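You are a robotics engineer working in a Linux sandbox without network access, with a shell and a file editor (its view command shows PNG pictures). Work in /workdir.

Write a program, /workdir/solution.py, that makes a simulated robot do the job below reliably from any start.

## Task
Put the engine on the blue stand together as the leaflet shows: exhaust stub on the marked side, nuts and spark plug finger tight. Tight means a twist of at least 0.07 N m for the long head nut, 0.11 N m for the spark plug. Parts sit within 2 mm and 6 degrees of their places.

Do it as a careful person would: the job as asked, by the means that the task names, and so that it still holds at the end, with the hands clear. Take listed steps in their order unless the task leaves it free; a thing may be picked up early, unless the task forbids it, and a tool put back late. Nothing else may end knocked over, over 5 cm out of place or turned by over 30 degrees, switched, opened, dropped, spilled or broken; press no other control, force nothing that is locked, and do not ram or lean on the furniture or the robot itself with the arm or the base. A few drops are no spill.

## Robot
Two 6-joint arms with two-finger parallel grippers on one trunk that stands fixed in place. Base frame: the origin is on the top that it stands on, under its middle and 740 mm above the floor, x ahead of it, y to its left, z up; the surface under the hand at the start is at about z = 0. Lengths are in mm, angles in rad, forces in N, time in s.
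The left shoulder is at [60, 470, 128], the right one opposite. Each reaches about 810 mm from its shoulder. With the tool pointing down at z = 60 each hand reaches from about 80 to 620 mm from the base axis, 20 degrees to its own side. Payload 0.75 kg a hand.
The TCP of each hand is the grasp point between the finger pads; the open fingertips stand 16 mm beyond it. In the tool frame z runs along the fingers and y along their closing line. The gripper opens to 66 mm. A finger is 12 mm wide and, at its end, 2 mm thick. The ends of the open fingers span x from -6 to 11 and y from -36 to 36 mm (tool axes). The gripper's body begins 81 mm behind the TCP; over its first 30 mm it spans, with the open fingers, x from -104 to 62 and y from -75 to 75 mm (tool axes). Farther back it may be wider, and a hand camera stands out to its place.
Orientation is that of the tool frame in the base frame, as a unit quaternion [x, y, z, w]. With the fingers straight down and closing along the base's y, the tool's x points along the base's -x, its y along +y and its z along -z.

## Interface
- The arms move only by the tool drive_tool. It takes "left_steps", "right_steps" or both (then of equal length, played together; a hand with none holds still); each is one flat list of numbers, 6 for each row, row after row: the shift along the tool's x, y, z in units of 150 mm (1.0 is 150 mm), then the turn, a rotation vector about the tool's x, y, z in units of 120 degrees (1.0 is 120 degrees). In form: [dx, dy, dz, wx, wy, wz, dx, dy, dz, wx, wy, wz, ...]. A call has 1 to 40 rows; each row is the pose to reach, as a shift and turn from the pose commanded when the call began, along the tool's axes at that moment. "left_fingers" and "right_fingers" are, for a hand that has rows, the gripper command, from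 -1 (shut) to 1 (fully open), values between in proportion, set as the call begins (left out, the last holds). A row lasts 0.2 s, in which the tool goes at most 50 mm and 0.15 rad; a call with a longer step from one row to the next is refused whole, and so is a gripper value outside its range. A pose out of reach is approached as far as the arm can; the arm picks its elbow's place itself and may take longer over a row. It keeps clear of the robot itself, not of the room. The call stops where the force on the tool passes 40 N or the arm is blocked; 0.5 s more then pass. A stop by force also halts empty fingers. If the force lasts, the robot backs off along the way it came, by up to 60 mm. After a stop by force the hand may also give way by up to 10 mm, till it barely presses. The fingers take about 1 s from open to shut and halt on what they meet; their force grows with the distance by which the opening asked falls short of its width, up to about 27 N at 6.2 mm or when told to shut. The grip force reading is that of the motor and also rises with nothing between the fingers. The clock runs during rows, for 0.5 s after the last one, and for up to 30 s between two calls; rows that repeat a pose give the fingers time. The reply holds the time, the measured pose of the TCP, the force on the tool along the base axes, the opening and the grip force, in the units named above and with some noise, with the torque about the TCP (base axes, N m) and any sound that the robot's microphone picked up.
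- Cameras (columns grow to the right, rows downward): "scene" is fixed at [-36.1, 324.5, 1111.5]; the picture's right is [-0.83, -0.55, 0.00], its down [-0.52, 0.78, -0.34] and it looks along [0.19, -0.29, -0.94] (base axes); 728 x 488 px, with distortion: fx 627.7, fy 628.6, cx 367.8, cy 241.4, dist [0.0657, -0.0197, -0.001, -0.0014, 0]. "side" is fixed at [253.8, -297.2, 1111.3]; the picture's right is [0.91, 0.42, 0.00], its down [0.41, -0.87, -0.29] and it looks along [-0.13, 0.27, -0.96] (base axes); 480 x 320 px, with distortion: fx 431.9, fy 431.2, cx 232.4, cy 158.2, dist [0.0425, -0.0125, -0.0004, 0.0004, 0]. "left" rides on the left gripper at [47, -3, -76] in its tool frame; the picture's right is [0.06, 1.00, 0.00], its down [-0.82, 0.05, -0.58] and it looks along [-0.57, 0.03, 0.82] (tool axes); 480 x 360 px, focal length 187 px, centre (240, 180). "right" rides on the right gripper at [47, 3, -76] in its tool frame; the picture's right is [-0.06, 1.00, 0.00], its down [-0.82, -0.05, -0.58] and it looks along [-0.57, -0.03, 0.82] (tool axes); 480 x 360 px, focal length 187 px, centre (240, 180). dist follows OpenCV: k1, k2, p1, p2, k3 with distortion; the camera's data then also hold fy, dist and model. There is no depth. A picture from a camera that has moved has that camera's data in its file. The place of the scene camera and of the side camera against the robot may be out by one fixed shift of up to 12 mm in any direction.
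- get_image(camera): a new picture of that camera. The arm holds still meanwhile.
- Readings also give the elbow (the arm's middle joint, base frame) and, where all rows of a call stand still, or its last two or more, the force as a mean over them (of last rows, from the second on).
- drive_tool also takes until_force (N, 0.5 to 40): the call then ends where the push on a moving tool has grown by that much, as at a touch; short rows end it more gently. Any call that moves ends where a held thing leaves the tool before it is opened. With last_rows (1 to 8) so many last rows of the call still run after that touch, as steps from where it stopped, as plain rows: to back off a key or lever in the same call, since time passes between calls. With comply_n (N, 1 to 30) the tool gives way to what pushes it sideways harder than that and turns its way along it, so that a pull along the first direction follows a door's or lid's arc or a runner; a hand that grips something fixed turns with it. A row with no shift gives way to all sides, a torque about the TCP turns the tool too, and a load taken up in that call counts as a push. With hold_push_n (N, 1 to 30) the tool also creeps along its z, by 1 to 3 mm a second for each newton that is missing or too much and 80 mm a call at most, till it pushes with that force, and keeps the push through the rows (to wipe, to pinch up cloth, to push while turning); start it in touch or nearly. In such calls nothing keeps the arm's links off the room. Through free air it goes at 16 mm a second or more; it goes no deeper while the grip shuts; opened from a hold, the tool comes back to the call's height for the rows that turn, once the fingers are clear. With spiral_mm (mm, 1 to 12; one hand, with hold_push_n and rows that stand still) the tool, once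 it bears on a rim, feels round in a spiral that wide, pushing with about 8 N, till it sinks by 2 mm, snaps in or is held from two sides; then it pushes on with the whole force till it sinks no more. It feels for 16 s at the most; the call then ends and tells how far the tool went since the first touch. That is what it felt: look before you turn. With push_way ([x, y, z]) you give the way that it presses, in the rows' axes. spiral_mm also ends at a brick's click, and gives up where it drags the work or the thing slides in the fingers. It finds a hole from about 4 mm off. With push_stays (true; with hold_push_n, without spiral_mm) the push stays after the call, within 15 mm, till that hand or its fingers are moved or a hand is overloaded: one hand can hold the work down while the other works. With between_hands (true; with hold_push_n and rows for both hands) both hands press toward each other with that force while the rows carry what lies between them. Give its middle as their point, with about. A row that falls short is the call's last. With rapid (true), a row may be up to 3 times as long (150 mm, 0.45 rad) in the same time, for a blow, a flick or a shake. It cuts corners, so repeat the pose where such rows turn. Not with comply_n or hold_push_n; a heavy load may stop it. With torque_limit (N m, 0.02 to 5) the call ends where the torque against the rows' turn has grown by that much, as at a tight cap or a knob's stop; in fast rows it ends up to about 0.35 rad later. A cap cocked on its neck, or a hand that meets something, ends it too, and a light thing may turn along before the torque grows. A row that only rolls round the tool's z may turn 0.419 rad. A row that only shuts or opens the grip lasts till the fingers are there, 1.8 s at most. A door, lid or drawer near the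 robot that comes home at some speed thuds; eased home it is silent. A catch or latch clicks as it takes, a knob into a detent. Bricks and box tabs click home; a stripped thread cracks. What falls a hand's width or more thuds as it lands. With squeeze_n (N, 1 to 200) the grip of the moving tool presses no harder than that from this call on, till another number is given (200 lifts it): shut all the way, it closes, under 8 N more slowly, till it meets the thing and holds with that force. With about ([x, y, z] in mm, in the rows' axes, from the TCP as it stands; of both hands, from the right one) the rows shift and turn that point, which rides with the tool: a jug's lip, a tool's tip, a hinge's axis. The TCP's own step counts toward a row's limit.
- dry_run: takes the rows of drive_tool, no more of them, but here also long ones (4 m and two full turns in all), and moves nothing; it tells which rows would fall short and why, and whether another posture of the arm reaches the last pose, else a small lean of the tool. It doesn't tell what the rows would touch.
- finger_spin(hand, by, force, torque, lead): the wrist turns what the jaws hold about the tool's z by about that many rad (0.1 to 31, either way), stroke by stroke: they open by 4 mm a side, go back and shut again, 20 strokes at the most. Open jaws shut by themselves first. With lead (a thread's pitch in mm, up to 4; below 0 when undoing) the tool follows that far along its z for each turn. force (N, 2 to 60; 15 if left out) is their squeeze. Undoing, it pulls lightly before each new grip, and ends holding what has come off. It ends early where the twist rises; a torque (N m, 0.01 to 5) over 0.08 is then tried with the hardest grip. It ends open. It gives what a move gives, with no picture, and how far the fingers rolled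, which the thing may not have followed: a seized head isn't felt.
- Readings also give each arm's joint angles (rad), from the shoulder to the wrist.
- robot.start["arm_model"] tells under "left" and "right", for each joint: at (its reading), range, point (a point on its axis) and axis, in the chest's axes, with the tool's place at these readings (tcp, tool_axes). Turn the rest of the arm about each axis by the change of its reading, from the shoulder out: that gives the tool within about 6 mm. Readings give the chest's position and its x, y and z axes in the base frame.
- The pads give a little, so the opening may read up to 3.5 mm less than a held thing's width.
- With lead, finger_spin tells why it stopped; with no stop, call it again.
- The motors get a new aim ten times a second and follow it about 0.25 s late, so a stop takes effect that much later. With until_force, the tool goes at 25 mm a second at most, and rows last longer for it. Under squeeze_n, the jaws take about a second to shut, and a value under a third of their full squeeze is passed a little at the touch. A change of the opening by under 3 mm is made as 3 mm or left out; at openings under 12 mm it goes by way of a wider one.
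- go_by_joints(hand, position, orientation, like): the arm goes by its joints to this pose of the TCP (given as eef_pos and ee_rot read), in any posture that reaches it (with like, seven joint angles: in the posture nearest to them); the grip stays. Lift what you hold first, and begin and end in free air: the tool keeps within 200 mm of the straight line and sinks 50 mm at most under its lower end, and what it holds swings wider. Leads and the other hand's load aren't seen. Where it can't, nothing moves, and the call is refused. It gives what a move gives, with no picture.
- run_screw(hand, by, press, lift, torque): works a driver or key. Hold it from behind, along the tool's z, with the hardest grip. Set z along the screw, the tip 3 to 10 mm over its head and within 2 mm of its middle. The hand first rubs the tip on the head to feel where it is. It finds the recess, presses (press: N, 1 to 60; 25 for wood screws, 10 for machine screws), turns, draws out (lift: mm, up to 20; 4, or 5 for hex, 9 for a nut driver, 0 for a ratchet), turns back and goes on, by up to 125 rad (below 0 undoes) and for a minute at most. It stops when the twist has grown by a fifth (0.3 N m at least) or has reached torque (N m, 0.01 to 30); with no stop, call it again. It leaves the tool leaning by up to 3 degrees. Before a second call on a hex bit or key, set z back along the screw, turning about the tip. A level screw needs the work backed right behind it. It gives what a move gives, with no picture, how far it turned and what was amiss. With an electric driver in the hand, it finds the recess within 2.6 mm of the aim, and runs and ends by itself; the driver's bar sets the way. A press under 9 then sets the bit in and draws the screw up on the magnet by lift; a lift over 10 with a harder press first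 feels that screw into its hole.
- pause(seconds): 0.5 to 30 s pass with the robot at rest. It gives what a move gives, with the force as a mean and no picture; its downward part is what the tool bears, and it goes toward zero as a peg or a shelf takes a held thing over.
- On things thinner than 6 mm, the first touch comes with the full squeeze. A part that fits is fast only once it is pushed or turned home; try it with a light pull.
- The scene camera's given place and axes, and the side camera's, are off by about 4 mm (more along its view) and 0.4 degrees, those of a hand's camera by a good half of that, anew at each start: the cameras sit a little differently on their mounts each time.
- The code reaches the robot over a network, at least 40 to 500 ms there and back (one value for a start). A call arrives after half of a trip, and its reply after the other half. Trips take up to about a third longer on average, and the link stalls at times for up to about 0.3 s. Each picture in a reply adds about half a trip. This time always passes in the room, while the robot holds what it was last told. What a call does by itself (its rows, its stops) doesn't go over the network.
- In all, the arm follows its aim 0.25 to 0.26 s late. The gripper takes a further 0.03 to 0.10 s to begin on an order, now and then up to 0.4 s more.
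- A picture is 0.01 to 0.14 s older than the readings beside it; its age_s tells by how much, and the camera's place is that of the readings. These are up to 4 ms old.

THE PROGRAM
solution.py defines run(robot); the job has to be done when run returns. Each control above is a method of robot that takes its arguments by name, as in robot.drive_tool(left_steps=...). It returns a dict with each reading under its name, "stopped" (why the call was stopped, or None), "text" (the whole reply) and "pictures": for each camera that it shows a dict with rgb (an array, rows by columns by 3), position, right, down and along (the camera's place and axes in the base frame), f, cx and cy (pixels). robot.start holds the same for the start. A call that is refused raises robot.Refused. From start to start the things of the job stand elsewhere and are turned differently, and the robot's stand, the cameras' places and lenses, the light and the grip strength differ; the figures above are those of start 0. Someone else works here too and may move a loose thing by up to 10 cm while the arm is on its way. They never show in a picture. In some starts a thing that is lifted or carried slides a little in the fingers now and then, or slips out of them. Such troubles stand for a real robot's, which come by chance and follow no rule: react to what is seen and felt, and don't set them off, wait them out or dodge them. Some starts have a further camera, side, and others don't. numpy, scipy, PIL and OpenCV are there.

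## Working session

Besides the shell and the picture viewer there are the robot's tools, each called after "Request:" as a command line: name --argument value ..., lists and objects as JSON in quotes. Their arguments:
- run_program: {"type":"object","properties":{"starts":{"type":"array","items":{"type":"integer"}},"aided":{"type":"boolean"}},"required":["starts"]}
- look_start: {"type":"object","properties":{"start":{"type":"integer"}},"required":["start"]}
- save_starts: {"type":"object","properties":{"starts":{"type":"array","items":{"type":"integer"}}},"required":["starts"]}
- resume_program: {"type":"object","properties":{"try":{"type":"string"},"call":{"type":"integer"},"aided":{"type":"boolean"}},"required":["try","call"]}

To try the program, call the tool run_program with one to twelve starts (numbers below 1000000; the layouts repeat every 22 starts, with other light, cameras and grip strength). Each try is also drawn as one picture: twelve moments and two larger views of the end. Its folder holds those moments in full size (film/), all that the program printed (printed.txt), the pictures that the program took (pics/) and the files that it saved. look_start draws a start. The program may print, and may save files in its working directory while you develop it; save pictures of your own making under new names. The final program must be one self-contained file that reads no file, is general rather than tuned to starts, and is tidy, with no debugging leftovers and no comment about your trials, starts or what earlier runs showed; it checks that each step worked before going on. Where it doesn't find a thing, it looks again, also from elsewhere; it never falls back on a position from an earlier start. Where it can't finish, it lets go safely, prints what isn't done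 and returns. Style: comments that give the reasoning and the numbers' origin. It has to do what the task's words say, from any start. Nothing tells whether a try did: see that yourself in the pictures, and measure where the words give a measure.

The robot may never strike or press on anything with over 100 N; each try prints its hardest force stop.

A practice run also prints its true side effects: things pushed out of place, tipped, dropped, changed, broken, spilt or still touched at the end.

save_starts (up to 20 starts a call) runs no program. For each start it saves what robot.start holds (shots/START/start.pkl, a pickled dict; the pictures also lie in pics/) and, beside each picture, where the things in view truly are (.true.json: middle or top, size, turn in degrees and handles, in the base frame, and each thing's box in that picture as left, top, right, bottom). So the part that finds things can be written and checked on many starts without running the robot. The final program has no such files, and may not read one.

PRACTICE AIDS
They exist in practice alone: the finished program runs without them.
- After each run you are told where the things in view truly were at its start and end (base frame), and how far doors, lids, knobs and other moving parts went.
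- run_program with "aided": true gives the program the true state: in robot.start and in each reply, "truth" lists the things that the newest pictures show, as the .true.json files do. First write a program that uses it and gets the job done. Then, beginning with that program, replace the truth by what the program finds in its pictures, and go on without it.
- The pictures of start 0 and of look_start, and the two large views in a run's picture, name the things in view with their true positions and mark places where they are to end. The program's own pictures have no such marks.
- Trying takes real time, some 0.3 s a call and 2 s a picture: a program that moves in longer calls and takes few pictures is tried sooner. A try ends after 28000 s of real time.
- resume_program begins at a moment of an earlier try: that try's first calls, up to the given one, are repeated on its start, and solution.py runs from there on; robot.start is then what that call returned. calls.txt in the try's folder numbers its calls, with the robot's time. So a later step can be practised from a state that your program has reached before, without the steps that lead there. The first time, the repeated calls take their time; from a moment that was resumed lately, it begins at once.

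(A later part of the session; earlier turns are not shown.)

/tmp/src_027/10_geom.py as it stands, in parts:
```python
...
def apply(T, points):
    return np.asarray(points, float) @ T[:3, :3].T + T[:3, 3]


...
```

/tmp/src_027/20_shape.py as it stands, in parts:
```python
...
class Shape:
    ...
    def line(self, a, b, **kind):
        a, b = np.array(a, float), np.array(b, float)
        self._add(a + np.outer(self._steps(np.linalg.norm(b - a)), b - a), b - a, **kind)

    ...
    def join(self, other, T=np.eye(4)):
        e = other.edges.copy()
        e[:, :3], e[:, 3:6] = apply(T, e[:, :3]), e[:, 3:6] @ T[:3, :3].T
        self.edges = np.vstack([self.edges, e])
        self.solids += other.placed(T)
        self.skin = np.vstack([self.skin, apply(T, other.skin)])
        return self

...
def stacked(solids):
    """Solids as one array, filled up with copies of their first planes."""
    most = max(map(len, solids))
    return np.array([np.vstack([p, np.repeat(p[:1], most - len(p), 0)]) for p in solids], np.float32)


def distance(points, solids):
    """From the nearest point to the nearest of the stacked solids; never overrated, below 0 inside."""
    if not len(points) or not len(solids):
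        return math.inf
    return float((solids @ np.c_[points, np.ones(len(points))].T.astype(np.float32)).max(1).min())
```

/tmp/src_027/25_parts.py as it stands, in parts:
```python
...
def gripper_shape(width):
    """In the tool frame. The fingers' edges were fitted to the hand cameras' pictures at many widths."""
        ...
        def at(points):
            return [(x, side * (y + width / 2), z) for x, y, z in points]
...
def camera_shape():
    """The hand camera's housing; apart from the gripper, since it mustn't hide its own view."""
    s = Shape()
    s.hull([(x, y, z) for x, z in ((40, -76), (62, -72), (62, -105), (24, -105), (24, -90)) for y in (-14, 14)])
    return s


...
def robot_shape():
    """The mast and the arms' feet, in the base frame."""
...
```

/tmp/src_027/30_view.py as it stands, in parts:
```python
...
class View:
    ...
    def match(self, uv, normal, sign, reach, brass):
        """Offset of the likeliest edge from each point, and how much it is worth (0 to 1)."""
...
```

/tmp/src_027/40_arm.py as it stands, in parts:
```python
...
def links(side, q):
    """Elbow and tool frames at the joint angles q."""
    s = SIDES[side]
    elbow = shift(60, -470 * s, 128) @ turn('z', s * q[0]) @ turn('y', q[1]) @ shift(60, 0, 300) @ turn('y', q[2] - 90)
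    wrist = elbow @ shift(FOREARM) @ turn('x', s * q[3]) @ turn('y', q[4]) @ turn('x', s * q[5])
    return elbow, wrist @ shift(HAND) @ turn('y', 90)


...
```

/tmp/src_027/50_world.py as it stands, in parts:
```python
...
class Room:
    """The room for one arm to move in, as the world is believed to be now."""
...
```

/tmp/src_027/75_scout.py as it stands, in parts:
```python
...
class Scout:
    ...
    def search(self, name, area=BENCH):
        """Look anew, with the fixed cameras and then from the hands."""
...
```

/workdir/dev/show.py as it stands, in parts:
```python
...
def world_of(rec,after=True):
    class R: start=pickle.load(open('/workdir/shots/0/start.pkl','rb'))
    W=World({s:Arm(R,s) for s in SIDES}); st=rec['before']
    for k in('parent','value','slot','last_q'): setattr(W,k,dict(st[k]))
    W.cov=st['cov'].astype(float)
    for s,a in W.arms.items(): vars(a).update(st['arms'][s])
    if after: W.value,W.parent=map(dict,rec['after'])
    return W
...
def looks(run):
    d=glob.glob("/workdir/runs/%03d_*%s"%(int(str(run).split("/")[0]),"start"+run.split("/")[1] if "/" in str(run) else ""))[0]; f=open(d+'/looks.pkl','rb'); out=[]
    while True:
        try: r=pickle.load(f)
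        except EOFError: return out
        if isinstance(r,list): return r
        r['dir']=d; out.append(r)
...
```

```bash
cd /workdir; cat > dev/log.sh <<'EOF'
#!/bin/bash
# log.sh RUN/START from to : log lines between two calls, without landmark looks (ALL=1 keeps them)
r=${1%/*}; s=${1#*/}; f=$(printf "/workdir/runs/%03d_start%s/printed.txt" $((10#$r)) $s)
awk -v a=$2 -v b=$3 '{ if (match($0,/^ +#[0-9]+/)) { n=substr($0,RSTART,RLENGTH); gsub(/[ #]/,"",n); c=n+0 } if (c>=a && c<=b) print }' $f | { [ -n "$ALL" ] && cat || grep -v "see . \(crankcase\|cylinder 0.00\|head 0.[5-9]\|board+ 0.[5-9]\|rest+* 0.[5-9]\|leaflet\)"; } | grep -v '^ *\(File\|~\|\^\|raise\|return\|action\)' | sed 's/  */ /g; s/\[ /[/g; s/ \]/]/g; s/; the commanded pose is now the measured one//' | { [ -n "$DQ" ] && cat || sed 's/ dq \[[^]]*\]//'; } | cut -c1-${W:-150}
EOF
chmod +x dev/log.sh; grep -n "== mark" runs/027_start15/printed.txt | tail -7 | cut -c1-60; dev/log.sh 27/15 668 686; echo; dev/log.sh 27/16 100 112
```

```text
839:== mark screw nut 10 call 422 t 793.6 real 1577 cpu 202 
963:== mark screw nut 11 call 497 t 929.2 real 1752 cpu 212 
1118:== mark screw nut 12 call 599 t 1099.2 real 2000 cpu 22
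1227:== mark screw nut 13 call 670 t 1226.6 real 2225 cpu 23
1274:== mark fit nut 13 call 690 t 1257.0 real 2271 cpu 234 
1285:== mark fit nut 13 call 693 t 1258.8 real 2275 cpu 234 
1296:== mark fit nut 13 call 696 t 1260.7 real 2280 cpu 234 
 #668 t1223 l fingers 20.0 -> 20.2 force 0.0 moved [0.2 0.5 -0.]
 #669 see l cylinder 0.86 moved [0. 0.17 0.04 -0.01 -0.01 0.01]
 #669 see l nut 8 0.84 moved [0.06 0.01 0.06 -0.04 0.07 -3.27]
 twist 0.137 height -0.11
 #670 t1227 l n10 by [-3.64 -1.46 37.24] miss [0.04 -0.14 -3.64] F [-0.1 2.5 -1.3]
== mark screw nut 13 call 670 t 1226.6 real 2225 cpu 231 15:02:32
stance left 2 -170 170
 #671 t1228 l fingers 20.0 -> 20.2 force 0.1 moved [0. -0.1 0.1]
 #672 t1231 l n9 by [48.46 -47.27 9.63] miss [-0.96 1.97 -2.43] F [-1.9 5.9 -3.8]
 #673 see l cylinder 0.73 moved [-0.03 -0.02 0.04 -0. 0. 0.]
 #673 see l nut 9 0.81 moved [-0.16 -0.06 0.51 0.18 -0.21 0.55]
 #675 t1235 l n3 by [0.35 -1.05 -10.72] miss [1.15 -1.25 -1.08] F [2.4 -7.6 4.]
 #676 see l cylinder 0.50 moved [-0.02 0. 0.02 0. 0. -0.]
 #676 see l nut 9 0.90 moved [-0.08 0. 0.25 0.03 0.02 0.17]
 #677 t1238 l n6 by [-1.15 1.61 -20.96] miss [0.75 -2.01 -0.44] F [3.2 -7.1 3.2]
 #678 see l cylinder 0.72 moved [-0.03 0. 0.02 0. 0. -0.]
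 #678 see l nut 9 0.86 moved [-0.04 0.09 0.07 0.04 0.13 -0.34]
 centre [0.18 1.99 -0.47] askew 0.6 height 5.48
 #679 t1239 l fingers 0.0 -> 10.1 force 33.0 moved [-0.9 1.5 0.1]
 stroke 274 twist -0.01 width 10.1 False
 #681 drive_tool: {'left_fingers': -0.3939393939393939} None | heard: thud
 #681 t1244 l fingers 20.0 -> 19.9 force 0.0 moved [-0.2 0.7 -0.2]
 #683 see l cylinder 0.80 moved [0. -0.01 0. -0. -0. 0.01]
 #683 see l nut 9 0.00 moved [0. 0. 0. 0. 0. 0.]
 centre [-1.59 2.48 3.23] askew -0.5 height 4.72
 #684 t1250 l n2 by [-1.13 2.64 -3.37] miss [0.23 -1.74 -1.03] F [2.9 -7.1 2.8]
 #685 see l cylinder 0.82 moved [0. -0.01 0. -0. -0. 0.01]
 #685 see l nut 9 0.00 moved [0. 0. 0. 0. 0. 0.]
 centre [-1.28 1.24 -1.04] askew -0.2 height 4.72
 #686 drive_tool: {'left_fingers': -1.0} stopped in row 1 (left hand): the held thing left the tool | 
 #686 t1253 l fingers 0.0 -> 0.0 force 25.7 moved [-0.8 -0.4 1.8]
Could not tighten a nut: the nut is not where it was.
== trouble Lost('the nut is not where it was') call 686 File "solution.py", line 1797, in screw
 screwing.run()
 stopped = self.stroke()


 #100 t254 l n8 by [0.76 -1.1 -20.83] miss [0.24 -0.7 0.63] F [1.3 0.6 0.9]
 #101 see l base gasket 0.86 moved [0.02 -0.06 0.07 0.03 0.04 0.02]
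take miss [0.24 0.59 -0.53]
 #102 t257 l fingers 0.0 -> 6.5 force 28.0 moved [-1.6 0.3 -0.2]
 #103 see l base gasket 0.82 moved [0.3 -0.64 0.18 0.16 0.45 -0.04]
 #104 t260 l n5 by [-0.01 0.03 40.07] miss [0.01 -0.53 -1.47] F [0. 0.5 -2.2]
 #105 see l base gasket 0.76 moved [0. 0.05 0.02 -0.45 0.4 0.12]
 #107 t267 l n21 by [176.92 -296.76 179.79] miss [-0.92 0.46 -3.49] F [-1.6 5.1 -1.9]
 #108 see l base gasket 0.76 moved [-0.06 0.1 -0.06 0.04 -0.19 -0.21]
 #109 t270 l n1 by [1.14 -0.2 -3.21] miss [-0.14 1.5 -0.09] F [1.6 -5.8 1.]
 #110 t271 l n3 by [0.14 -1.47 -7.4] miss [-0.44 0.67 3.4] F [2.5 -4.9 2.]
 #111 see l base gasket 0.74 moved [-0.01 0.02 0. 0.05 0. -0.01]
over [-0.58 0.89 8.02] 0.08296094168499053
 #112 drive_tool: {} stopped in row 5 (left hand): the held thing left the tool | 
 #112 t274 l n11 by [0.56 -0.74 -14.02] miss [-0.86 0.44 7.52] F [-0.9 2.3 -1.3]
Could not put on a base gasket: the base gasket is not where it was.
== trouble Lost('the base gasket is not where it was') call 112 File "solution.py", line 1962, in g
 Fitting(plan).run()
```

```bash
cd /workdir; n=$(grep -m1 "== trouble" runs/027_start41/printed.txt | sed 's/.*call \([0-9]*\).*/\1/'); dev/log.sh 27/41 $((n-26)) $n; echo; n=$(grep -m1 "== trouble" runs/027_start45/printed.txt | sed 's/.*call \([0-9]*\).*/\1/'); dev/log.sh 27/45 $((n-8)) $((n+10))
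```

```text
 #23 see r dowel 0 0.60 moved [-0.02 -0.09 0.12 -0.01 0.02 0.01]
 #24 t92 r n8 by [-0.15 0.24 -18.19] miss [0.65 0.46 0.29] F [0.4 -0.6 1.6]
 #25 see r dowel 0 0.57 moved [0.01 -0.01 -0.01 0. -0. 0.]
take miss [0.47 -0.89 -0.35]
 #26 t94 r fingers 0.0 -> 8.4 force 32.9 moved [-0.5 0. -0.2]
 #27 see r dowel 0 0.63 moved [-0.5 -0.54 0.51 -0.17 -0.11 -0.]
 #28 t97 r n5 by [1.14 -0.55 39.13] miss [-0.34 -1.25 -1.63] F [1. 0.7 -2.5]
 #29 see r dowel 0 0.64 moved [-0.09 -0.34 -0.1 -0.27 0.15 -0.01]
 #30 t102 r n17 by [100.65 122.66 186.71] miss [1.95 0.04 -0.51] F [-2.3 -5. -2.5]
 #31 see r dowel 0 0.67 moved [-0.02 0.03 -0.02 0.74 -0.12 -0.01]
 #32 t104 r n1 by [-1.64 1.17 -5.21] miss [-0.76 1.03 -1.39] F [0.5 2. 1.9]
 #33 t106 r n3 by [0.69 -1.1 -6.05] miss [0.51 0.9 -1.65] F [1.6 7.5 1.9]
 #34 see r dowel 0 0.60 moved [-0.01 -0.03 -0.05 0.26 -0.01 -0.]
over [-0.84 0.24 2.95] 0.22688148317592868
 #35 t109 r n11 by [-0.33 -1.01 -8.85] miss [-0.57 -0.29 3.55] F [0.8 4.6 2.8]
 #36 see r dowel 0 0.61 moved [-0.04 -0.12 0.02 -0.12 0.1 -0.01]
after [0.09 -0.64 -2.21] 0.7796387141399859 [0.8 4.6 2.8]
 #37 t114 r n17 by [0.59 0.36 -6.16] miss [-0.99 0.34 -0.64] F [-2.9 -5.4 -2.9]
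 #38 see r dowel 0 0.64 moved [-0.02 -0.01 -0.08 0.25 0.04 -0.02]
wiggle [-0.48 -0.95 99.85] 0.20519883355093216 [-2.9 -5.4 -2.9]
 #39 t117 r n7 by [0.59 -0.59 -29.8] miss [-0.89 -0.01 0.9] F [1.4 4.4 1.5]
 #40 see r dowel 0 0.00 moved [0. 0. 0. 0. 0. 0.]
lower 69.84795879666235 [-0.04 -1.06 70.58] 0.39971708390604477 [1.4 4.4 1.5]
 #41 t120 r n4 by [0.87 0.1 -15.18] miss [-1.17 0. -1.32] F [-1.1 0.5 1.3]
 #42 see r dowel 0 0.00 moved [0. 0. 0. 0. 0. 0.]
lower 55.3 [-0.05 -1.04 53.94] 0.06991102885086399 [-1.1 0.5 1.3]
 #43 t122 r fingers 19.4 -> 19.4 force 0.1 moved [1. -0.3 -1.4]
 #44 see r dowel 0 0.00 moved [0. 0. 0. 0. 0. 0.]
let go [0. 0. 0.] 1.2074182697257333e-06
 #45 t123 r n1 by [4.57 0.01 5.29] miss [-0.37 0.09 -1.39] F [-2.6 -4.6 -1.2]
 #46 t126 r n8 by [0.42 0.79 70.01] miss [0.08 -0.09 -1.11] F [-2.3 -5.7 -1.9]
 #47 see r dowel 0 0.00 moved [0. 0. 0. 0. 0. 0.]
 #48 t128 r n5 by [22.58 1.45 15.77] miss [0.32 0.15 1.03] F [-0.3 0.1 -2.5]
 #49 see r dowel 0 0.46 moved [0.23 -0.16 3.84 1.61 2.1 0.01]
clear [0.23 -0.16 3.84] 2.647337114628478 0.46218706077047966
Could not put on a dowel: the dowel is not where it was.
== trouble Lost('the dowel is not where it was') call 49 File "solution.py", line 1790, in fit
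 Fitting(plan).run()
 self.check(self.let_go())


 #114 t236 l fingers 17.9 -> 17.6 force 0.0 moved [-0. 0.7 -2.2]
 #115 see l base gasket 0.79 moved [0.33 -0.36 -0.47 -0.14 0.15 0.2]
let go [0.31 -0.34 -0.47] 0.2076855911601579
 #116 t237 l n1 by [1.82 0.16 6.76] miss [-1.42 1.24 0.04] F [-1.6 4.4 -0.8]
 #117 t239 l n6 by [0.04 0.57 53.63] miss [0.06 1.93 0.67] F [-2.7 4.9 -2.7]
 #118 see l base gasket 0.73 moved [0.17 -0.09 -0.25 0.07 -0.06 0.02]
clear [0.43 -0.4 -0.69] 0.12789358832639763 0.7895893546768323
== mark fit cylinder 3 call 118 t 239.3 real 679 cpu 109 14:36:21
plan cylinder left drop 0.0 merit 3.60 tilt -20
 #119 t242 l fingers 38.0 -> 38.2 force 0.1 moved [1.2 -0.3 0.3]
 #121 t248 l n22 by [44.06 151.44 -90.9] miss [-0.96 -1.44 -1.6] F [0.2 -0.3 1.2]
 #122 see l cylinder 0.07 moved [0. 0. 0. 0. 0. 0.]
Could not put on a cylinder: the cylinder is not where it was.
== trouble Lost('the cylinder is not where it was') call 122 File "solution.py", line 1582, in run
 self.take()
 self.spy(1.5)

 #125 t250 l fingers 46.2 -> 46.4 force 0.1 moved [0. 0.3 -0.9]
 #126 t254 l n14 by [60. 266.3 161.8] miss [0.3 0.1 -0.1] F [0.7 -0.3 -1.5]
 spot cylinder scene camera 0.75 [233. 288. 0.] -77
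 #128 see s rest+ 0.44 moved [0. 0. 0. 0. 0. 0.]
 #128 see s cylinder 0.84 moved [-0.08 0.1 0.01 0.01 0. 0.05]
 #128 see s rest+ 0.37 moved [0. 0. 0. 0. 0. 0.]
 #128 see s cylinder 0.86 moved [0.15 -0.16 0.07 -0.01 -0.07 0.]
== mark fit cylinder 3 call 128 t 253.9 real 708 cpu 116 14:36:50
plan cylinder left drop 0.0 merit 3.60 tilt 15
 #129 t261 l fingers 38.0 -> 38.2 force 0.1 moved [-0.6 1.2 2.1]
 #130 t266 l n19 by [-35.6 -169.3 -163.36] miss [-0.5 0.4 0.06] F [1.5 0.4 2.]
 #131 see l cylinder 0.80 moved [0.56 2.25 -0.16 0.07 -0.02 -0.95]
 #132 t268 l n7 by [3.8 -0.26 -60.28] miss [0.1 1.06 0.08] F [0. -0.6 0.7]
```

```bash
cd /workdir; grep "== mark" runs/027_start45/printed.txt | tail -7 | cut -c1-50; DQ=1 W=170 dev/log.sh 27/45 1 899 | grep " r n[0-9]\|drive_tool.*right\|== mark screw\|== mark fit plug" | awk '/mark screw nut 10/{p=1} p' | head -24; cd dev; BOX="(180,40,300,160)" RAW=1 python3 show.py 27/41 47 49
```

```text
== mark screw nut 11 call 526 t 885.0 real 1841 cp
== mark screw nut 12 call 612 t 1026.5 real 2092 c
== mark screw nut 13 call 684 t 1149.5 real 2306 c
== mark fit plug 14 call 763 t 1282.9 real 2552 cp
== mark fit plug 14 call 801 t 1333.3 real 2627 cp
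== mark fit plug 14 call 835 t 1372.5 real 2686 cp
== mark fit plug 14 call 869 t 1411.5 real 2742 cp
== mark screw nut 10 call 409 t 707.4 real 1584 cpu 212 14:51:26
 #410 t712 r n14 by [68.3 -388.7 60.6] miss [-1.6 0.4 1.1] dq [0.59 -0.17 -0.07 -0.49 0.28 0.44] F [3.2 1.3 1.9]
== mark screw nut 11 call 526 t 885.0 real 1841 cpu 226 14:55:42
== mark screw nut 12 call 612 t 1026.5 real 2092 cpu 236 14:59:53
== mark screw nut 13 call 684 t 1149.5 real 2306 cpu 243 15:03:28
== mark fit plug 14 call 763 t 1282.9 real 2552 cpu 253 15:07:34
 #769 t1297 r n31 by [-245.25 99.88 -194.6] miss [0.15 1.22 -0.8] dq [0.11 0.15 0.04 0.22 -0.39 0.28] F [1. 0.5 1.7]
 #771 t1299 r n6 by [0.26 -2.51 -59.6] miss [1.14 -0.09 0.6] dq [-0.39 -0.14 -0.04 -0.1 0.17 -0.31] F [-0.1 1. 1.3]
 #773 drive_tool: {} None | right hand out of reach, approached as far as the arm can: row 4 (row 4: the arm would meet the robot's body; short by 5.0 mm and 0.0 rad)
 #773 t1302 r n8 by [-0.87 -0.3 -20.67] miss [5.37 -1.4 8.57] dq [-1.43 -1.69 -0.96 -1.61 2.5 1.41] F [-0.6 -0.3 1.4]
 #775 t1304 r n1 by [5.61 -0.98 4.03] miss [7.59 -0.82 9.47] dq [-1.85 -1.53 -1.31 -1.39 2.69 1.11] F [-0.2 0.5 -2.8]
 #776 t1305 r n2 by [-0.04 0.27 12.1] miss [7.24 -0.17 9.1] dq [-1.46 -0.92 -1.6 -1.02 2.55 0.9] F [-1. 1.1 -1.2]
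 #778 t1308 r n8 by [-25.55 2.85 -43.33] miss [7.95 -1.15 8.53] dq [-2.01 -1.57 -1.18 -1.83 2.57 1.16] F [1.6 -0.3 1.7]
 #780 t1310 r n1 by [5.59 -1.02 4.05] miss [6.71 -2.38 8.35] dq [-2.14 -1.5 -0.87 -1.35 2.48 0.68] F [-0.8 0.1 -1.4]
 #781 t1311 r n2 by [-0.03 0.27 12.1] miss [7.03 -1.17 9.1] dq [-1.91 -1.27 -1.23 -0.93 2.51 0.76] F [-0.2 0. -3.]
 #783 t1314 r n8 by [-27.17 5.31 -41.97] miss [8.27 -0.61 8.77] dq [-2.12 -1.67 -1.15 -1.65 2.53 1.31] F [1.8 1. 0.8]
 #785 t1316 r n1 by [5.6 -1.05 4.04] miss [7.2 0.35 8.46] dq [-1.42 -1.36 -1.33 -1.13 2.26 1.45] F [-0.3 0.6 -3.]
 #786 t1317 r n2 by [-0.03 0.28 12.1] miss [7.73 0.72 9.2] dq [-1.48 -0.99 -1.62 -0.82 2.39 1.02] F [-0.3 -0.2 -3.]
 #788 t1320 r n8 by [-28.81 0.64 -42.77] miss [8.81 -0.04 8.97] dq [-2. -1.65 -1.35 -1.73 2.56 1.58] F [0.9 -0.4 1.1]
 #790 t1322 r n1 by [5.58 -1.05 4.06] miss [6.72 -1.35 9.44] dq [-1.87 -1.72 -1.04 -1.24 2.58 1.07] F [-0.4 -0.5 -2.2]
 #791 t1324 r n2 by [-0.03 0.27 12.1] miss [6.83 -1.27 8.8] dq [-1.8 -1.16 -1.24 -0.97 2.46 0.72] F [-1. -0.7 -1.7]
 #793 t1327 r n8 by [-27.68 3.29 -43.28] miss [7.88 -0.09 8.98] dq [-1.87 -1.78 -1.18 -1.56 2.46 1.36] F [1.9 -0.3 1.9]
 #795 t1328 r n1 by [5.58 -1.05 4.06] miss [6.32 -1.15 8.94] dq [-1.61 -1.32 -1.2 -1.29 2.63 1.14] F [-0.9 0. -2.5]
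 #796 t1330 r n2 by [-0.04 0.27 12.1] miss [7.84 -0.47 9.5] dq [-1.67 -1.1 -1.6 -1.08 2.61 0.94] F [-1. -0.3 -2.3]
```

View /workdir/v/a.png

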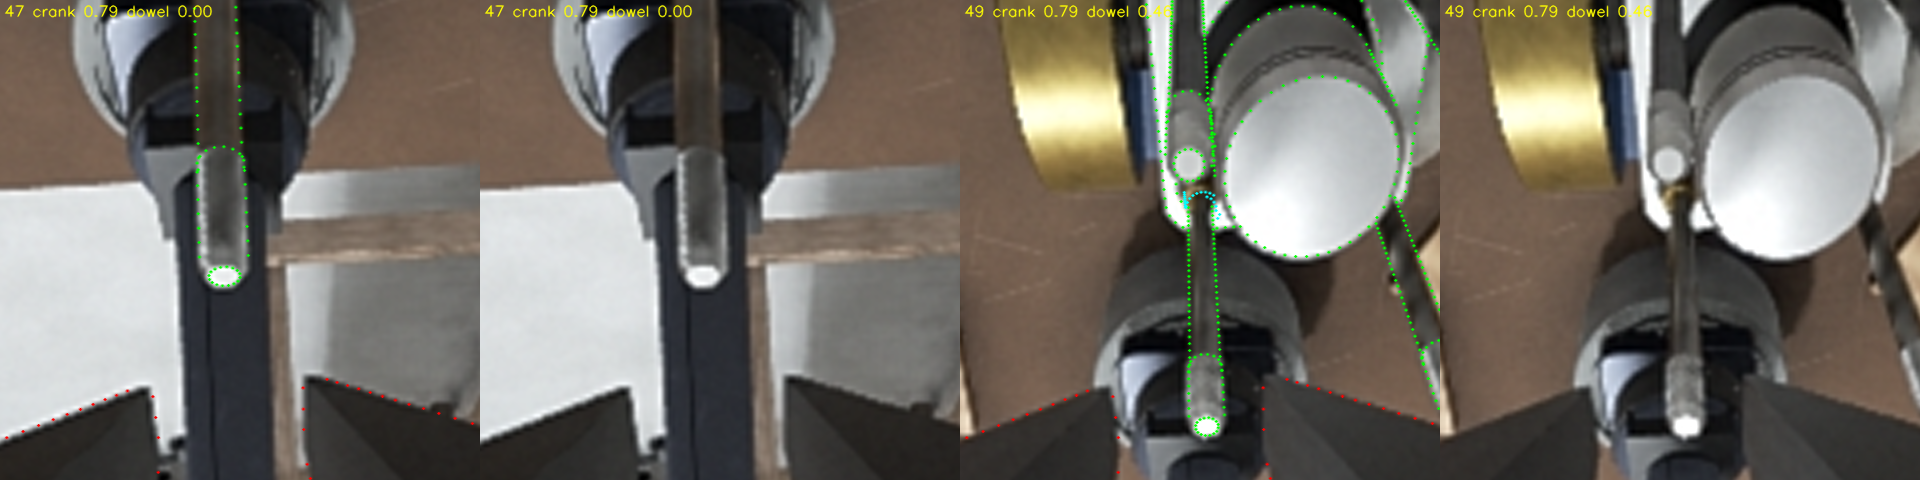

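```bash
cd /workdir; grep -h "out of reach" runs/02[5-7]_start*/printed.txt 2>/dev/null | sed 's/.*| //; s/row [0-9]*/row/g; s/short by.*//' | sort | uniq -c | sort -rn | head -5; grep -c "out of reach" runs/02[67]_start*/printed.txt | grep -v ":0"; cd dev; cat > y11.py <<'EOF'
from show import *
L=looks('27/45')
for rec in L:
    if rec['call'] in (772,774,779):
        W=world_of(rec); q=W.arms['right'].q; e,t=links('right',q)
        room=Room(W,'right',31,skip=['plug 10'])
        H=camera_shape().join(gripper_shape(31)); P=apply(t,H.skin)
        rs=robot_shape().solids
        print(rec['call'],q.round(1),'elbow',e[:3,3].round(),'wrist',apply(t,(0,0,-200)).round(),'tcp',t[:3,3].round(),'clr %.1f'%room.at(q),[round(distance(P,stacked([s]))) for s in rs])
EOF
python3 y11.py; grep -h -A3 "dry_run" ../runs/00*/printed.txt | head -12 | cut -c1-300; grep "== mark\|^Could" ../runs/027_start20/printed.txt | tail -9 | cut -c1-70;  grep "stops so far" ../runs/027_start20/printed.txt | sed 's/; the commanded pose is now the measured one//' | cut -c1-170 | head -5
```

```text
      4 right hand out of reach, approached as far as the arm can: row (row: the arm would meet the robot's body; 
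      1 left hand out of reach, approached as far as the arm can: row (row: joint 6 at its end (1 is at the shoulder); 
runs/026_start2/printed.txt:1
runs/027_start45/printed.txt:4
772 [  44.3   -7.3  152.2   43.8   76.2 -152.1] elbow [  75. -455.  433.] wrist [ 199. -335.  188.] tcp [  42. -299.   68.] clr 23.0 [213, 237, 604, 653, 37, 29]
774 [  43.3   -3.7  152.2   43.3   74.3 -154.8] elbow [  90. -442.  431.] wrist [ 204. -335.  175.] tcp [  47. -301.   56.] clr 16.0 [216, 239, 605, 654, 30, 29]
779 [  42.6   -3.5  152.    43.1   74.3 -155. ] elbow [  90. -442.  431.] wrist [ 206. -336.  176.] tcp [  50. -301.   56.] clr 14.6 [217, 241, 605, 655, 30, 29]
== mark fit nut 13 call 406 t 749.0 real 1647 cpu 198 14:52:31
== mark screw nut 10 call 429 t 781.8 real 1690 cpu 206 14:53:13
== mark screw nut 11 call 498 t 906.5 real 1842 cpu 215 14:55:46
== mark screw nut 12 call 591 t 1072.4 real 2093 cpu 227 14:59:57
== mark screw nut 13 call 668 t 1208.5 real 2324 cpu 236 15:03:47
== mark fit plug 14 call 753 t 1350.1 real 2562 cpu 246 15:07:46
Could not put on a plug: the plug did not go on.
== mark fit plug 14 call 874 t 1534.9 real 3030 cpu 278 15:15:33
== mark screw plug 14 call 900 t 1576.4 real 3113 cpu 288 15:16:56
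   #826 drive_tool: {} stopped in row 3 (right hand): the force on the tool passed its limit at 48 N (the readings are from after the stop) | stops so far: 1, the hardest
   #828 drive_tool: {} stopped in row 3 (right hand): the force on the tool passed its limit at 63 N (the readings are from after the stop) | stops so far: 2, the hardest
   #833 drive_tool: {} stopped in row 3 (right hand): the force on the tool passed its limit at 46 N (the readings are from after the stop) | stops so far: 3, the hardest
   #835 drive_tool: {} stopped in row 3 (right hand): the force on the tool passed its limit at 45 N (the readings are from after the stop) | stops so far: 4, the hardest
   #837 drive_tool: {} stopped in row 3 (right hand): the force on the tool passed its limit at 58 N (the readings are from after the stop) | stops so far: 5, the hardest
```

```bash
cd /workdir; W=125 dev/log.sh 27/20 753 790 | grep -v "see . \(rest\|board\|head\|cyl\)"; echo ...; W=125 dev/log.sh 27/20 818 829 | grep -v "see . \(rest\|board\|head\|cyl\)"
```

```text
 #753 t1350 r n9 by [5.3 1.62 35.23] miss [-1. -0.52 -1.13] F [-1.7 -5.7 -3.4]
== mark fit plug 14 call 753 t 1350.1 real 2562 cpu 246 15:07:46
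plan plug 10 right drop 6.2 merit 3.55 tilt -15
 #754 t1352 r fingers 30.8 -> 31.2 force 0.1 moved [0.6 0.9 0.1]
 #755 t1355 r n10 by [-44.28 -285.81 -134.55] miss [5.68 2.21 1.85] F [1.1 1.6 0.7]
 #756 see r plug 10 0.74 moved [0.13 0.08 0.07 0.1 0. -0.01]
 #757 t1358 r n7 by [-3.25 -3.13 -61.68] miss [1.75 2.03 0.98] F [0.4 -0.4 1.5]
 #758 see r plug 10 0.74 moved [0.04 0.12 0.14 0.04 -0.03 -0.16]
 #759 t1361 r n8 by [-1.46 -1.94 -20.69] miss [1.36 3.54 0.39] F [1.2 0. 1.1]
 #760 see r plug 10 0.75 moved [0.12 0.12 0.05 -0.01 0.02 0.02]
take miss [1.46 -3.47 -0.71]
 #761 t1363 r n1 by [1.62 0.16 6.78] miss [1.38 2.34 2.62] F [-0.1 0.1 -2.9]
 #762 t1365 r n2 by [-0.34 0.11 12.01] miss [2.84 3.79 2.59] F [0. -0.2 -2.3]
 #763 see r plug 10 0.68 moved [-0. 0.11 0.04 -0. -0.02 0.11]
 #764 t1368 r n8 by [-6.57 -9.67 -24.57] miss [0.47 2.47 -0.53] F [-0.9 -0.4 1.3]
 #765 see r plug 10 0.66 moved [0.08 0.14 0.04 -0.01 0. 0.13]
take miss [0.78 -2.36 0.36]
 #766 t1370 r fingers 0.0 -> 19.7 force 32.9 moved [-0.4 -0.9 -0.5]
 #767 see r plug 10 0.75 moved [-0.78 0.89 0.33 -0.38 -0.49 0.31]
 #768 t1372 r n5 by [-1.05 0.34 40.01] miss [0.55 -0.04 0.79] F [1.2 -0.6 -2.2]
 #769 see r plug 10 0.72 moved [-0.16 -0.28 0.21 -0.64 0.35 0.02]
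 #771 t1380 r n25 by [16.51 309.11 187.48] miss [-4.61 -8.61 4.52] F [-0.7 -5. -3.]
 #772 see r plug 10 0.73 moved [0.11 0.35 0.05 0.19 0. 0.15]
 #773 t1383 r n3 by [4.87 9.03 -23.51] miss [-0.67 2.77 -1.89] F [0.1 0.7 1.1]
 #774 t1384 r n3 by [0.71 -2.7 -5.62] miss [-1.21 3.9 -0.68] F [0.7 3.9 0.9]
 #775 see r plug 10 0.74 moved [0.07 -0. 0.01 -0.05 -0.11 0.14]
over [-0.79 -3.57 3.46] 0.21726263481162503
 #776 t1388 r n11 by [1.16 -3.56 -9.5] miss [-1.16 3.06 9.] F [0. 5.1 7.3]
 #777 see r plug 10 0.73 moved [-0.03 -0.02 0.01 -0.02 0.06 -0.05]
after [-1.41 -3.94 2.83] 1.3656208289683216 [0. 5.1 7.3]
 #778 t1393 r n17 by [1.16 -3.11 -11.49] miss [-0.86 4.01 11.49] F [-1. -6.6 6.8]
 #779 see r plug 10 0.74 moved [-0.08 0.02 -0.01 0.05 0.13 -0.]
wiggle [-2.18 -4.63 13.29] 1.4193749577348094 [-1. -6.6 6.8]
 #780 t1398 r n17 by [0.77 -4. -14.01] miss [-0.67 4. 14.01] F [-1.5 -5.2 7.9]
 #781 see r plug 10 0.73 moved [-0. 0.02 0.02 0.02 0.01 0.12]
wiggle [-2.48 -4.86 13.26] 1.9250313992782428 [-1.5 -5.2 7.9]
 #782 t1401 r n2 by [0.54 -4.2 9.02] miss [-0.44 3.2 0.68] F [-2.5 -5.4 -2.9]
 #783 t1402 r n3 by [0.48 -3.12 -8.2] miss [-0.38 3.62 -1.3] F [0.7 5.9 2.]
 #784 see r plug 10 0.72 moved [0.04 0. -0. 0.01 -0.07 0.01]
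over [-1.32 -3.04 3.] 0.40302465567483414
 #785 t1406 r n11 by [0.41 -3.51 -9.02] miss [-0.31 2.61 8.92] F [0.8 3.5 6.7]
 #786 see r plug 10 0.75 moved [-0.03 0.01 0.01 0.02 0.08 -0.05]
after [-1.57 -2.93 2.87] 1.051496831444819 [0.8 3.5 6.7]
 #787 t1411 r n17 by [0.48 -2.54 -11.49] miss [-0.48 3.74 11.49] F [-1. -2.7 5.5]
 #788 see r plug 10 0.72 moved [0.01 0.02 0. 0.03 -0.02 0.07]
wiggle [-2.63 -4.29 13.38] 1.4886752455612995 [-1. -2.7 5.5]
 #789 t1416 r n17 by [0.29 -3.9 -14.07] miss [-0.49 3.7 14.07] F [-1. -6.7 8.4]
 #790 see r plug 10 0.72 moved [-0.03 0.01 0.01 0. 0.06 0.04]
wiggle [-2.52 -4.29 13.31] 1.8203900095194951 [-1. -6.7 8.4]
...
 #818 t1471 r n3 by [-0.23 -0.17 28.29] miss [1.23 0.87 2.81] F [-2.2 -5.2 -4.8]
 #820 t1478 r n21 by [-19.3 -314.24 -202.36] miss [5.9 8.94 -4.04] F [-0.3 0.5 0.4]
 #821 t1479 r n2 by [-5.58 -9.07 -8.96] miss [2.98 5.17 -3.04] F [1.1 1.4 -0.9]
 #822 t1480 r n3 by [-2.78 -5.25 -4.46] miss [2.98 5.55 3.56] F [-3. -7.7 28.7]
 #823 see r plug 10 0.75 moved [-0.07 -0.17 0.03 -0.38 0.18 -0.09]
over [-2.72 5.82 7.97] 0.4680370906913649
 #824 t1484 r n11 by [-3.17 -5.42 -14.13] miss [5.37 6.92 4.93] F [-0.7 -5.6 27.3]
 #825 see r plug 10 0.71 moved [-0.33 -1.74 9.26 -3.01 -0.02 0.03]
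after [-3.11 6.58 7.91] 2.340153463049469 [-0.7 -5.6 27.3]
 #826 drive_tool: {} stopped in row 3 (right hand): the force on the tool passed its limit at 48 N (the readings are from aft
 #826 t1487 r n17 by [-4.31 -7.19 -16.47] miss [5.41 7.39 6.37] F [-1.2 -0.6 3.]
 #827 see r plug 10 0.67 moved [-0.09 -1.25 10.94 -1.58 -0.45 -0.05]
wiggle [-2.99 7.35 13.68] 1.9416044870875153 [-1.2 -0.6 3.]
 #828 drive_tool: {} stopped in row 3 (right hand): the force on the tool passed its limit at 63 N (the readings are from aft
 #828 t1489 r n17 by [-4.12 -7.51 -19.7] miss [4.02 7.21 19.9] F [0.1 -1.2 5.6]
 #829 see r plug 10 0.68 moved [0.02 -0.06 -0.01 -0.05 -0.04 0.07]
wiggle [-3.02 7.33 13.79] 0.9228428187851431 [0.1 -1.2 5.6]
```

```bash
cd /workdir; cat > dev/y12.py <<'EOF'
import re,glob,sys,numpy as np
np.set_printoptions(precision=1,suppress=True,linewidth=200)
plug=[];first=[]
for f in sorted(sum((glob.glob('/workdir/runs/%03d_start*/printed.txt'%int(r)) for r in sys.argv[1:]),[])):
    kind=None;c=None;n=0;line=[]
    for l in open(f):
        if l.startswith('== mark'):
            kind=l.split()[3] if 'screw' in l else None; n=0; want=None
        m=re.match(r'\s+centre \[(.*?)\] askew (\S+) height (\S+)',l)
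        if m:
            c=np.r_[np.fromstring(m[1],sep=' '),float(m[3])]
            if kind=='nut' and want is not None: line.append('y%.1f h%.1f dh%.1f up%.1f'%(want[1],want[3],c[3]-want[3],c[2]+c[3]-want[2]-want[3])); want=None
        m=re.search(r'fingers 0.0 -> (\S+)',l)
        if m and kind:
            n+=1
            if kind=='plug': plug.append((c[2]+c[3]*0,float(m[1]),f.split('/')[3][9:]))
            elif n==1: want=c
    if line: print(f.split('/')[3][9:],' | '.join(line))
print([p for p in sorted(plug) if p[0]>.9 or p[1]<19])
EOF
python3 dev/y12.py 27; cd dev; BOX="(140,60,340,260)" RAW=1 python3 show.py 27/20 969 989
```

```text
10 y-0.0 h5.4 dh-0.4 up1.0 | y1.1 h6.0 dh-1.0 up2.4 | y-0.0 h5.7 dh-0.9 up1.2 | y0.4 h5.6 dh-0.7 up1.9
13 y-1.5 h5.6 dh-0.4 up-0.1 | y0.1 h5.8 dh-0.8 up1.3 | y-0.4 h5.7 dh-0.8 up-0.5 | y-0.4 h5.4 dh-0.8 up-0.3
15 y-0.4 h5.5 dh-0.6 up-1.1 | y-0.5 h5.2 dh-0.7 up-0.5 | y0.9 h5.6 dh-0.7 up0.2 | y2.0 h5.5 dh-0.8 up2.9
17 y1.0 h5.6 dh-0.7 up-0.3 | y0.8 h5.6 dh-0.9 up1.0 | y0.7 h5.8 dh-0.7 up0.4 | y-1.2 h6.0 dh-0.8 up1.6
18 y-1.3 h5.2 dh-0.6 up1.8 | y-0.4 h5.3 dh-0.4 up2.5 | y-0.5 h5.4 dh-0.7 up0.6 | y-0.0 h5.3 dh-0.7 up0.6
20 y0.9 h5.2 dh-0.9 up0.2 | y-0.8 h5.4 dh-0.7 up-4.2 | y0.3 h5.2 dh-0.8 up0.2 | y0.6 h5.6 dh-0.7 up-0.3
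21 y0.2 h5.4 dh-1.0 up-0.8 | y-1.5 h5.9 dh-0.8 up-7.6 | y0.1 h5.8 dh-0.4 up2.0 | y-0.1 h5.4 dh-0.9 up4.3
28 y-0.5 h5.1 dh-0.9 up0.8 | y-1.3 h5.2 dh-0.8 up1.1 | y-0.9 h5.4 dh-0.7 up0.9 | y0.9 h5.2 dh-1.0 up-0.0
34 y0.3 h5.4 dh-0.8 up0.1 | y0.1 h5.9 dh-0.9 up0.3 | y-0.6 h5.6 dh-0.8 up0.1 | y-0.2 h5.5 dh-0.7 up-0.6
45 y0.7 h4.8 dh-0.6 up1.5 | y-0.9 h5.4 dh-0.9 up2.3 | y-0.4 h5.2 dh-0.8 up0.7 | y-1.2 h5.2 dh-0.9 up0.2
[(np.float64(0.92), 19.5, '17'), (np.float64(0.96), 19.9, '34'), (np.float64(1.03), 19.6, '10'), (np.float64(1.1), 19.7, '10'), (np.float64(1.12), 19.9, '21'), (np.float64(1.13), 19.5, '20'), (np.float64(1.13), 19.8, '17'), (np.float64(1.18), 19.9, '21'), (np.float64(1.31), 19.9, '21'), (np.float64(1.36), 19.6, '10'), (np.float64(1.39), 19.5, '18'), (np.float64(1.42), 19.5, '20'), (np.float64(1.44), 19.7, '13'), (np.float64(1.58), 19.5, '17'), (np.float64(1.65), 19.8, '18'), (np.float64(1.69), 19.6, '34'), (np.float64(1.74), 19.8, '18'), (np.float64(1.77), 11.0, '20'), (np.float64(1.8), 19.6, '10'), (np.float64(1.8), 19.8, '18'), (np.float64(1.81), 19.6, '34'), (np.float64(1.84), 19.7, '28'), (np.float64(1.87), 19.6, '10'), (np.float64(1.88), 19.5, '20'), (np.float64(1.89), 19.6, '13'), (np.float64(1.89), 19.7, '28'), (np.float64(1.92), 19.6, '34'), (np.float64(1.96), 19.8, '18'), (np.float64(1.97), 19.5, '20'), (np.float64(2.29), 19.5, '20'), (np.float64(3.09), 19.5, '17')]
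```

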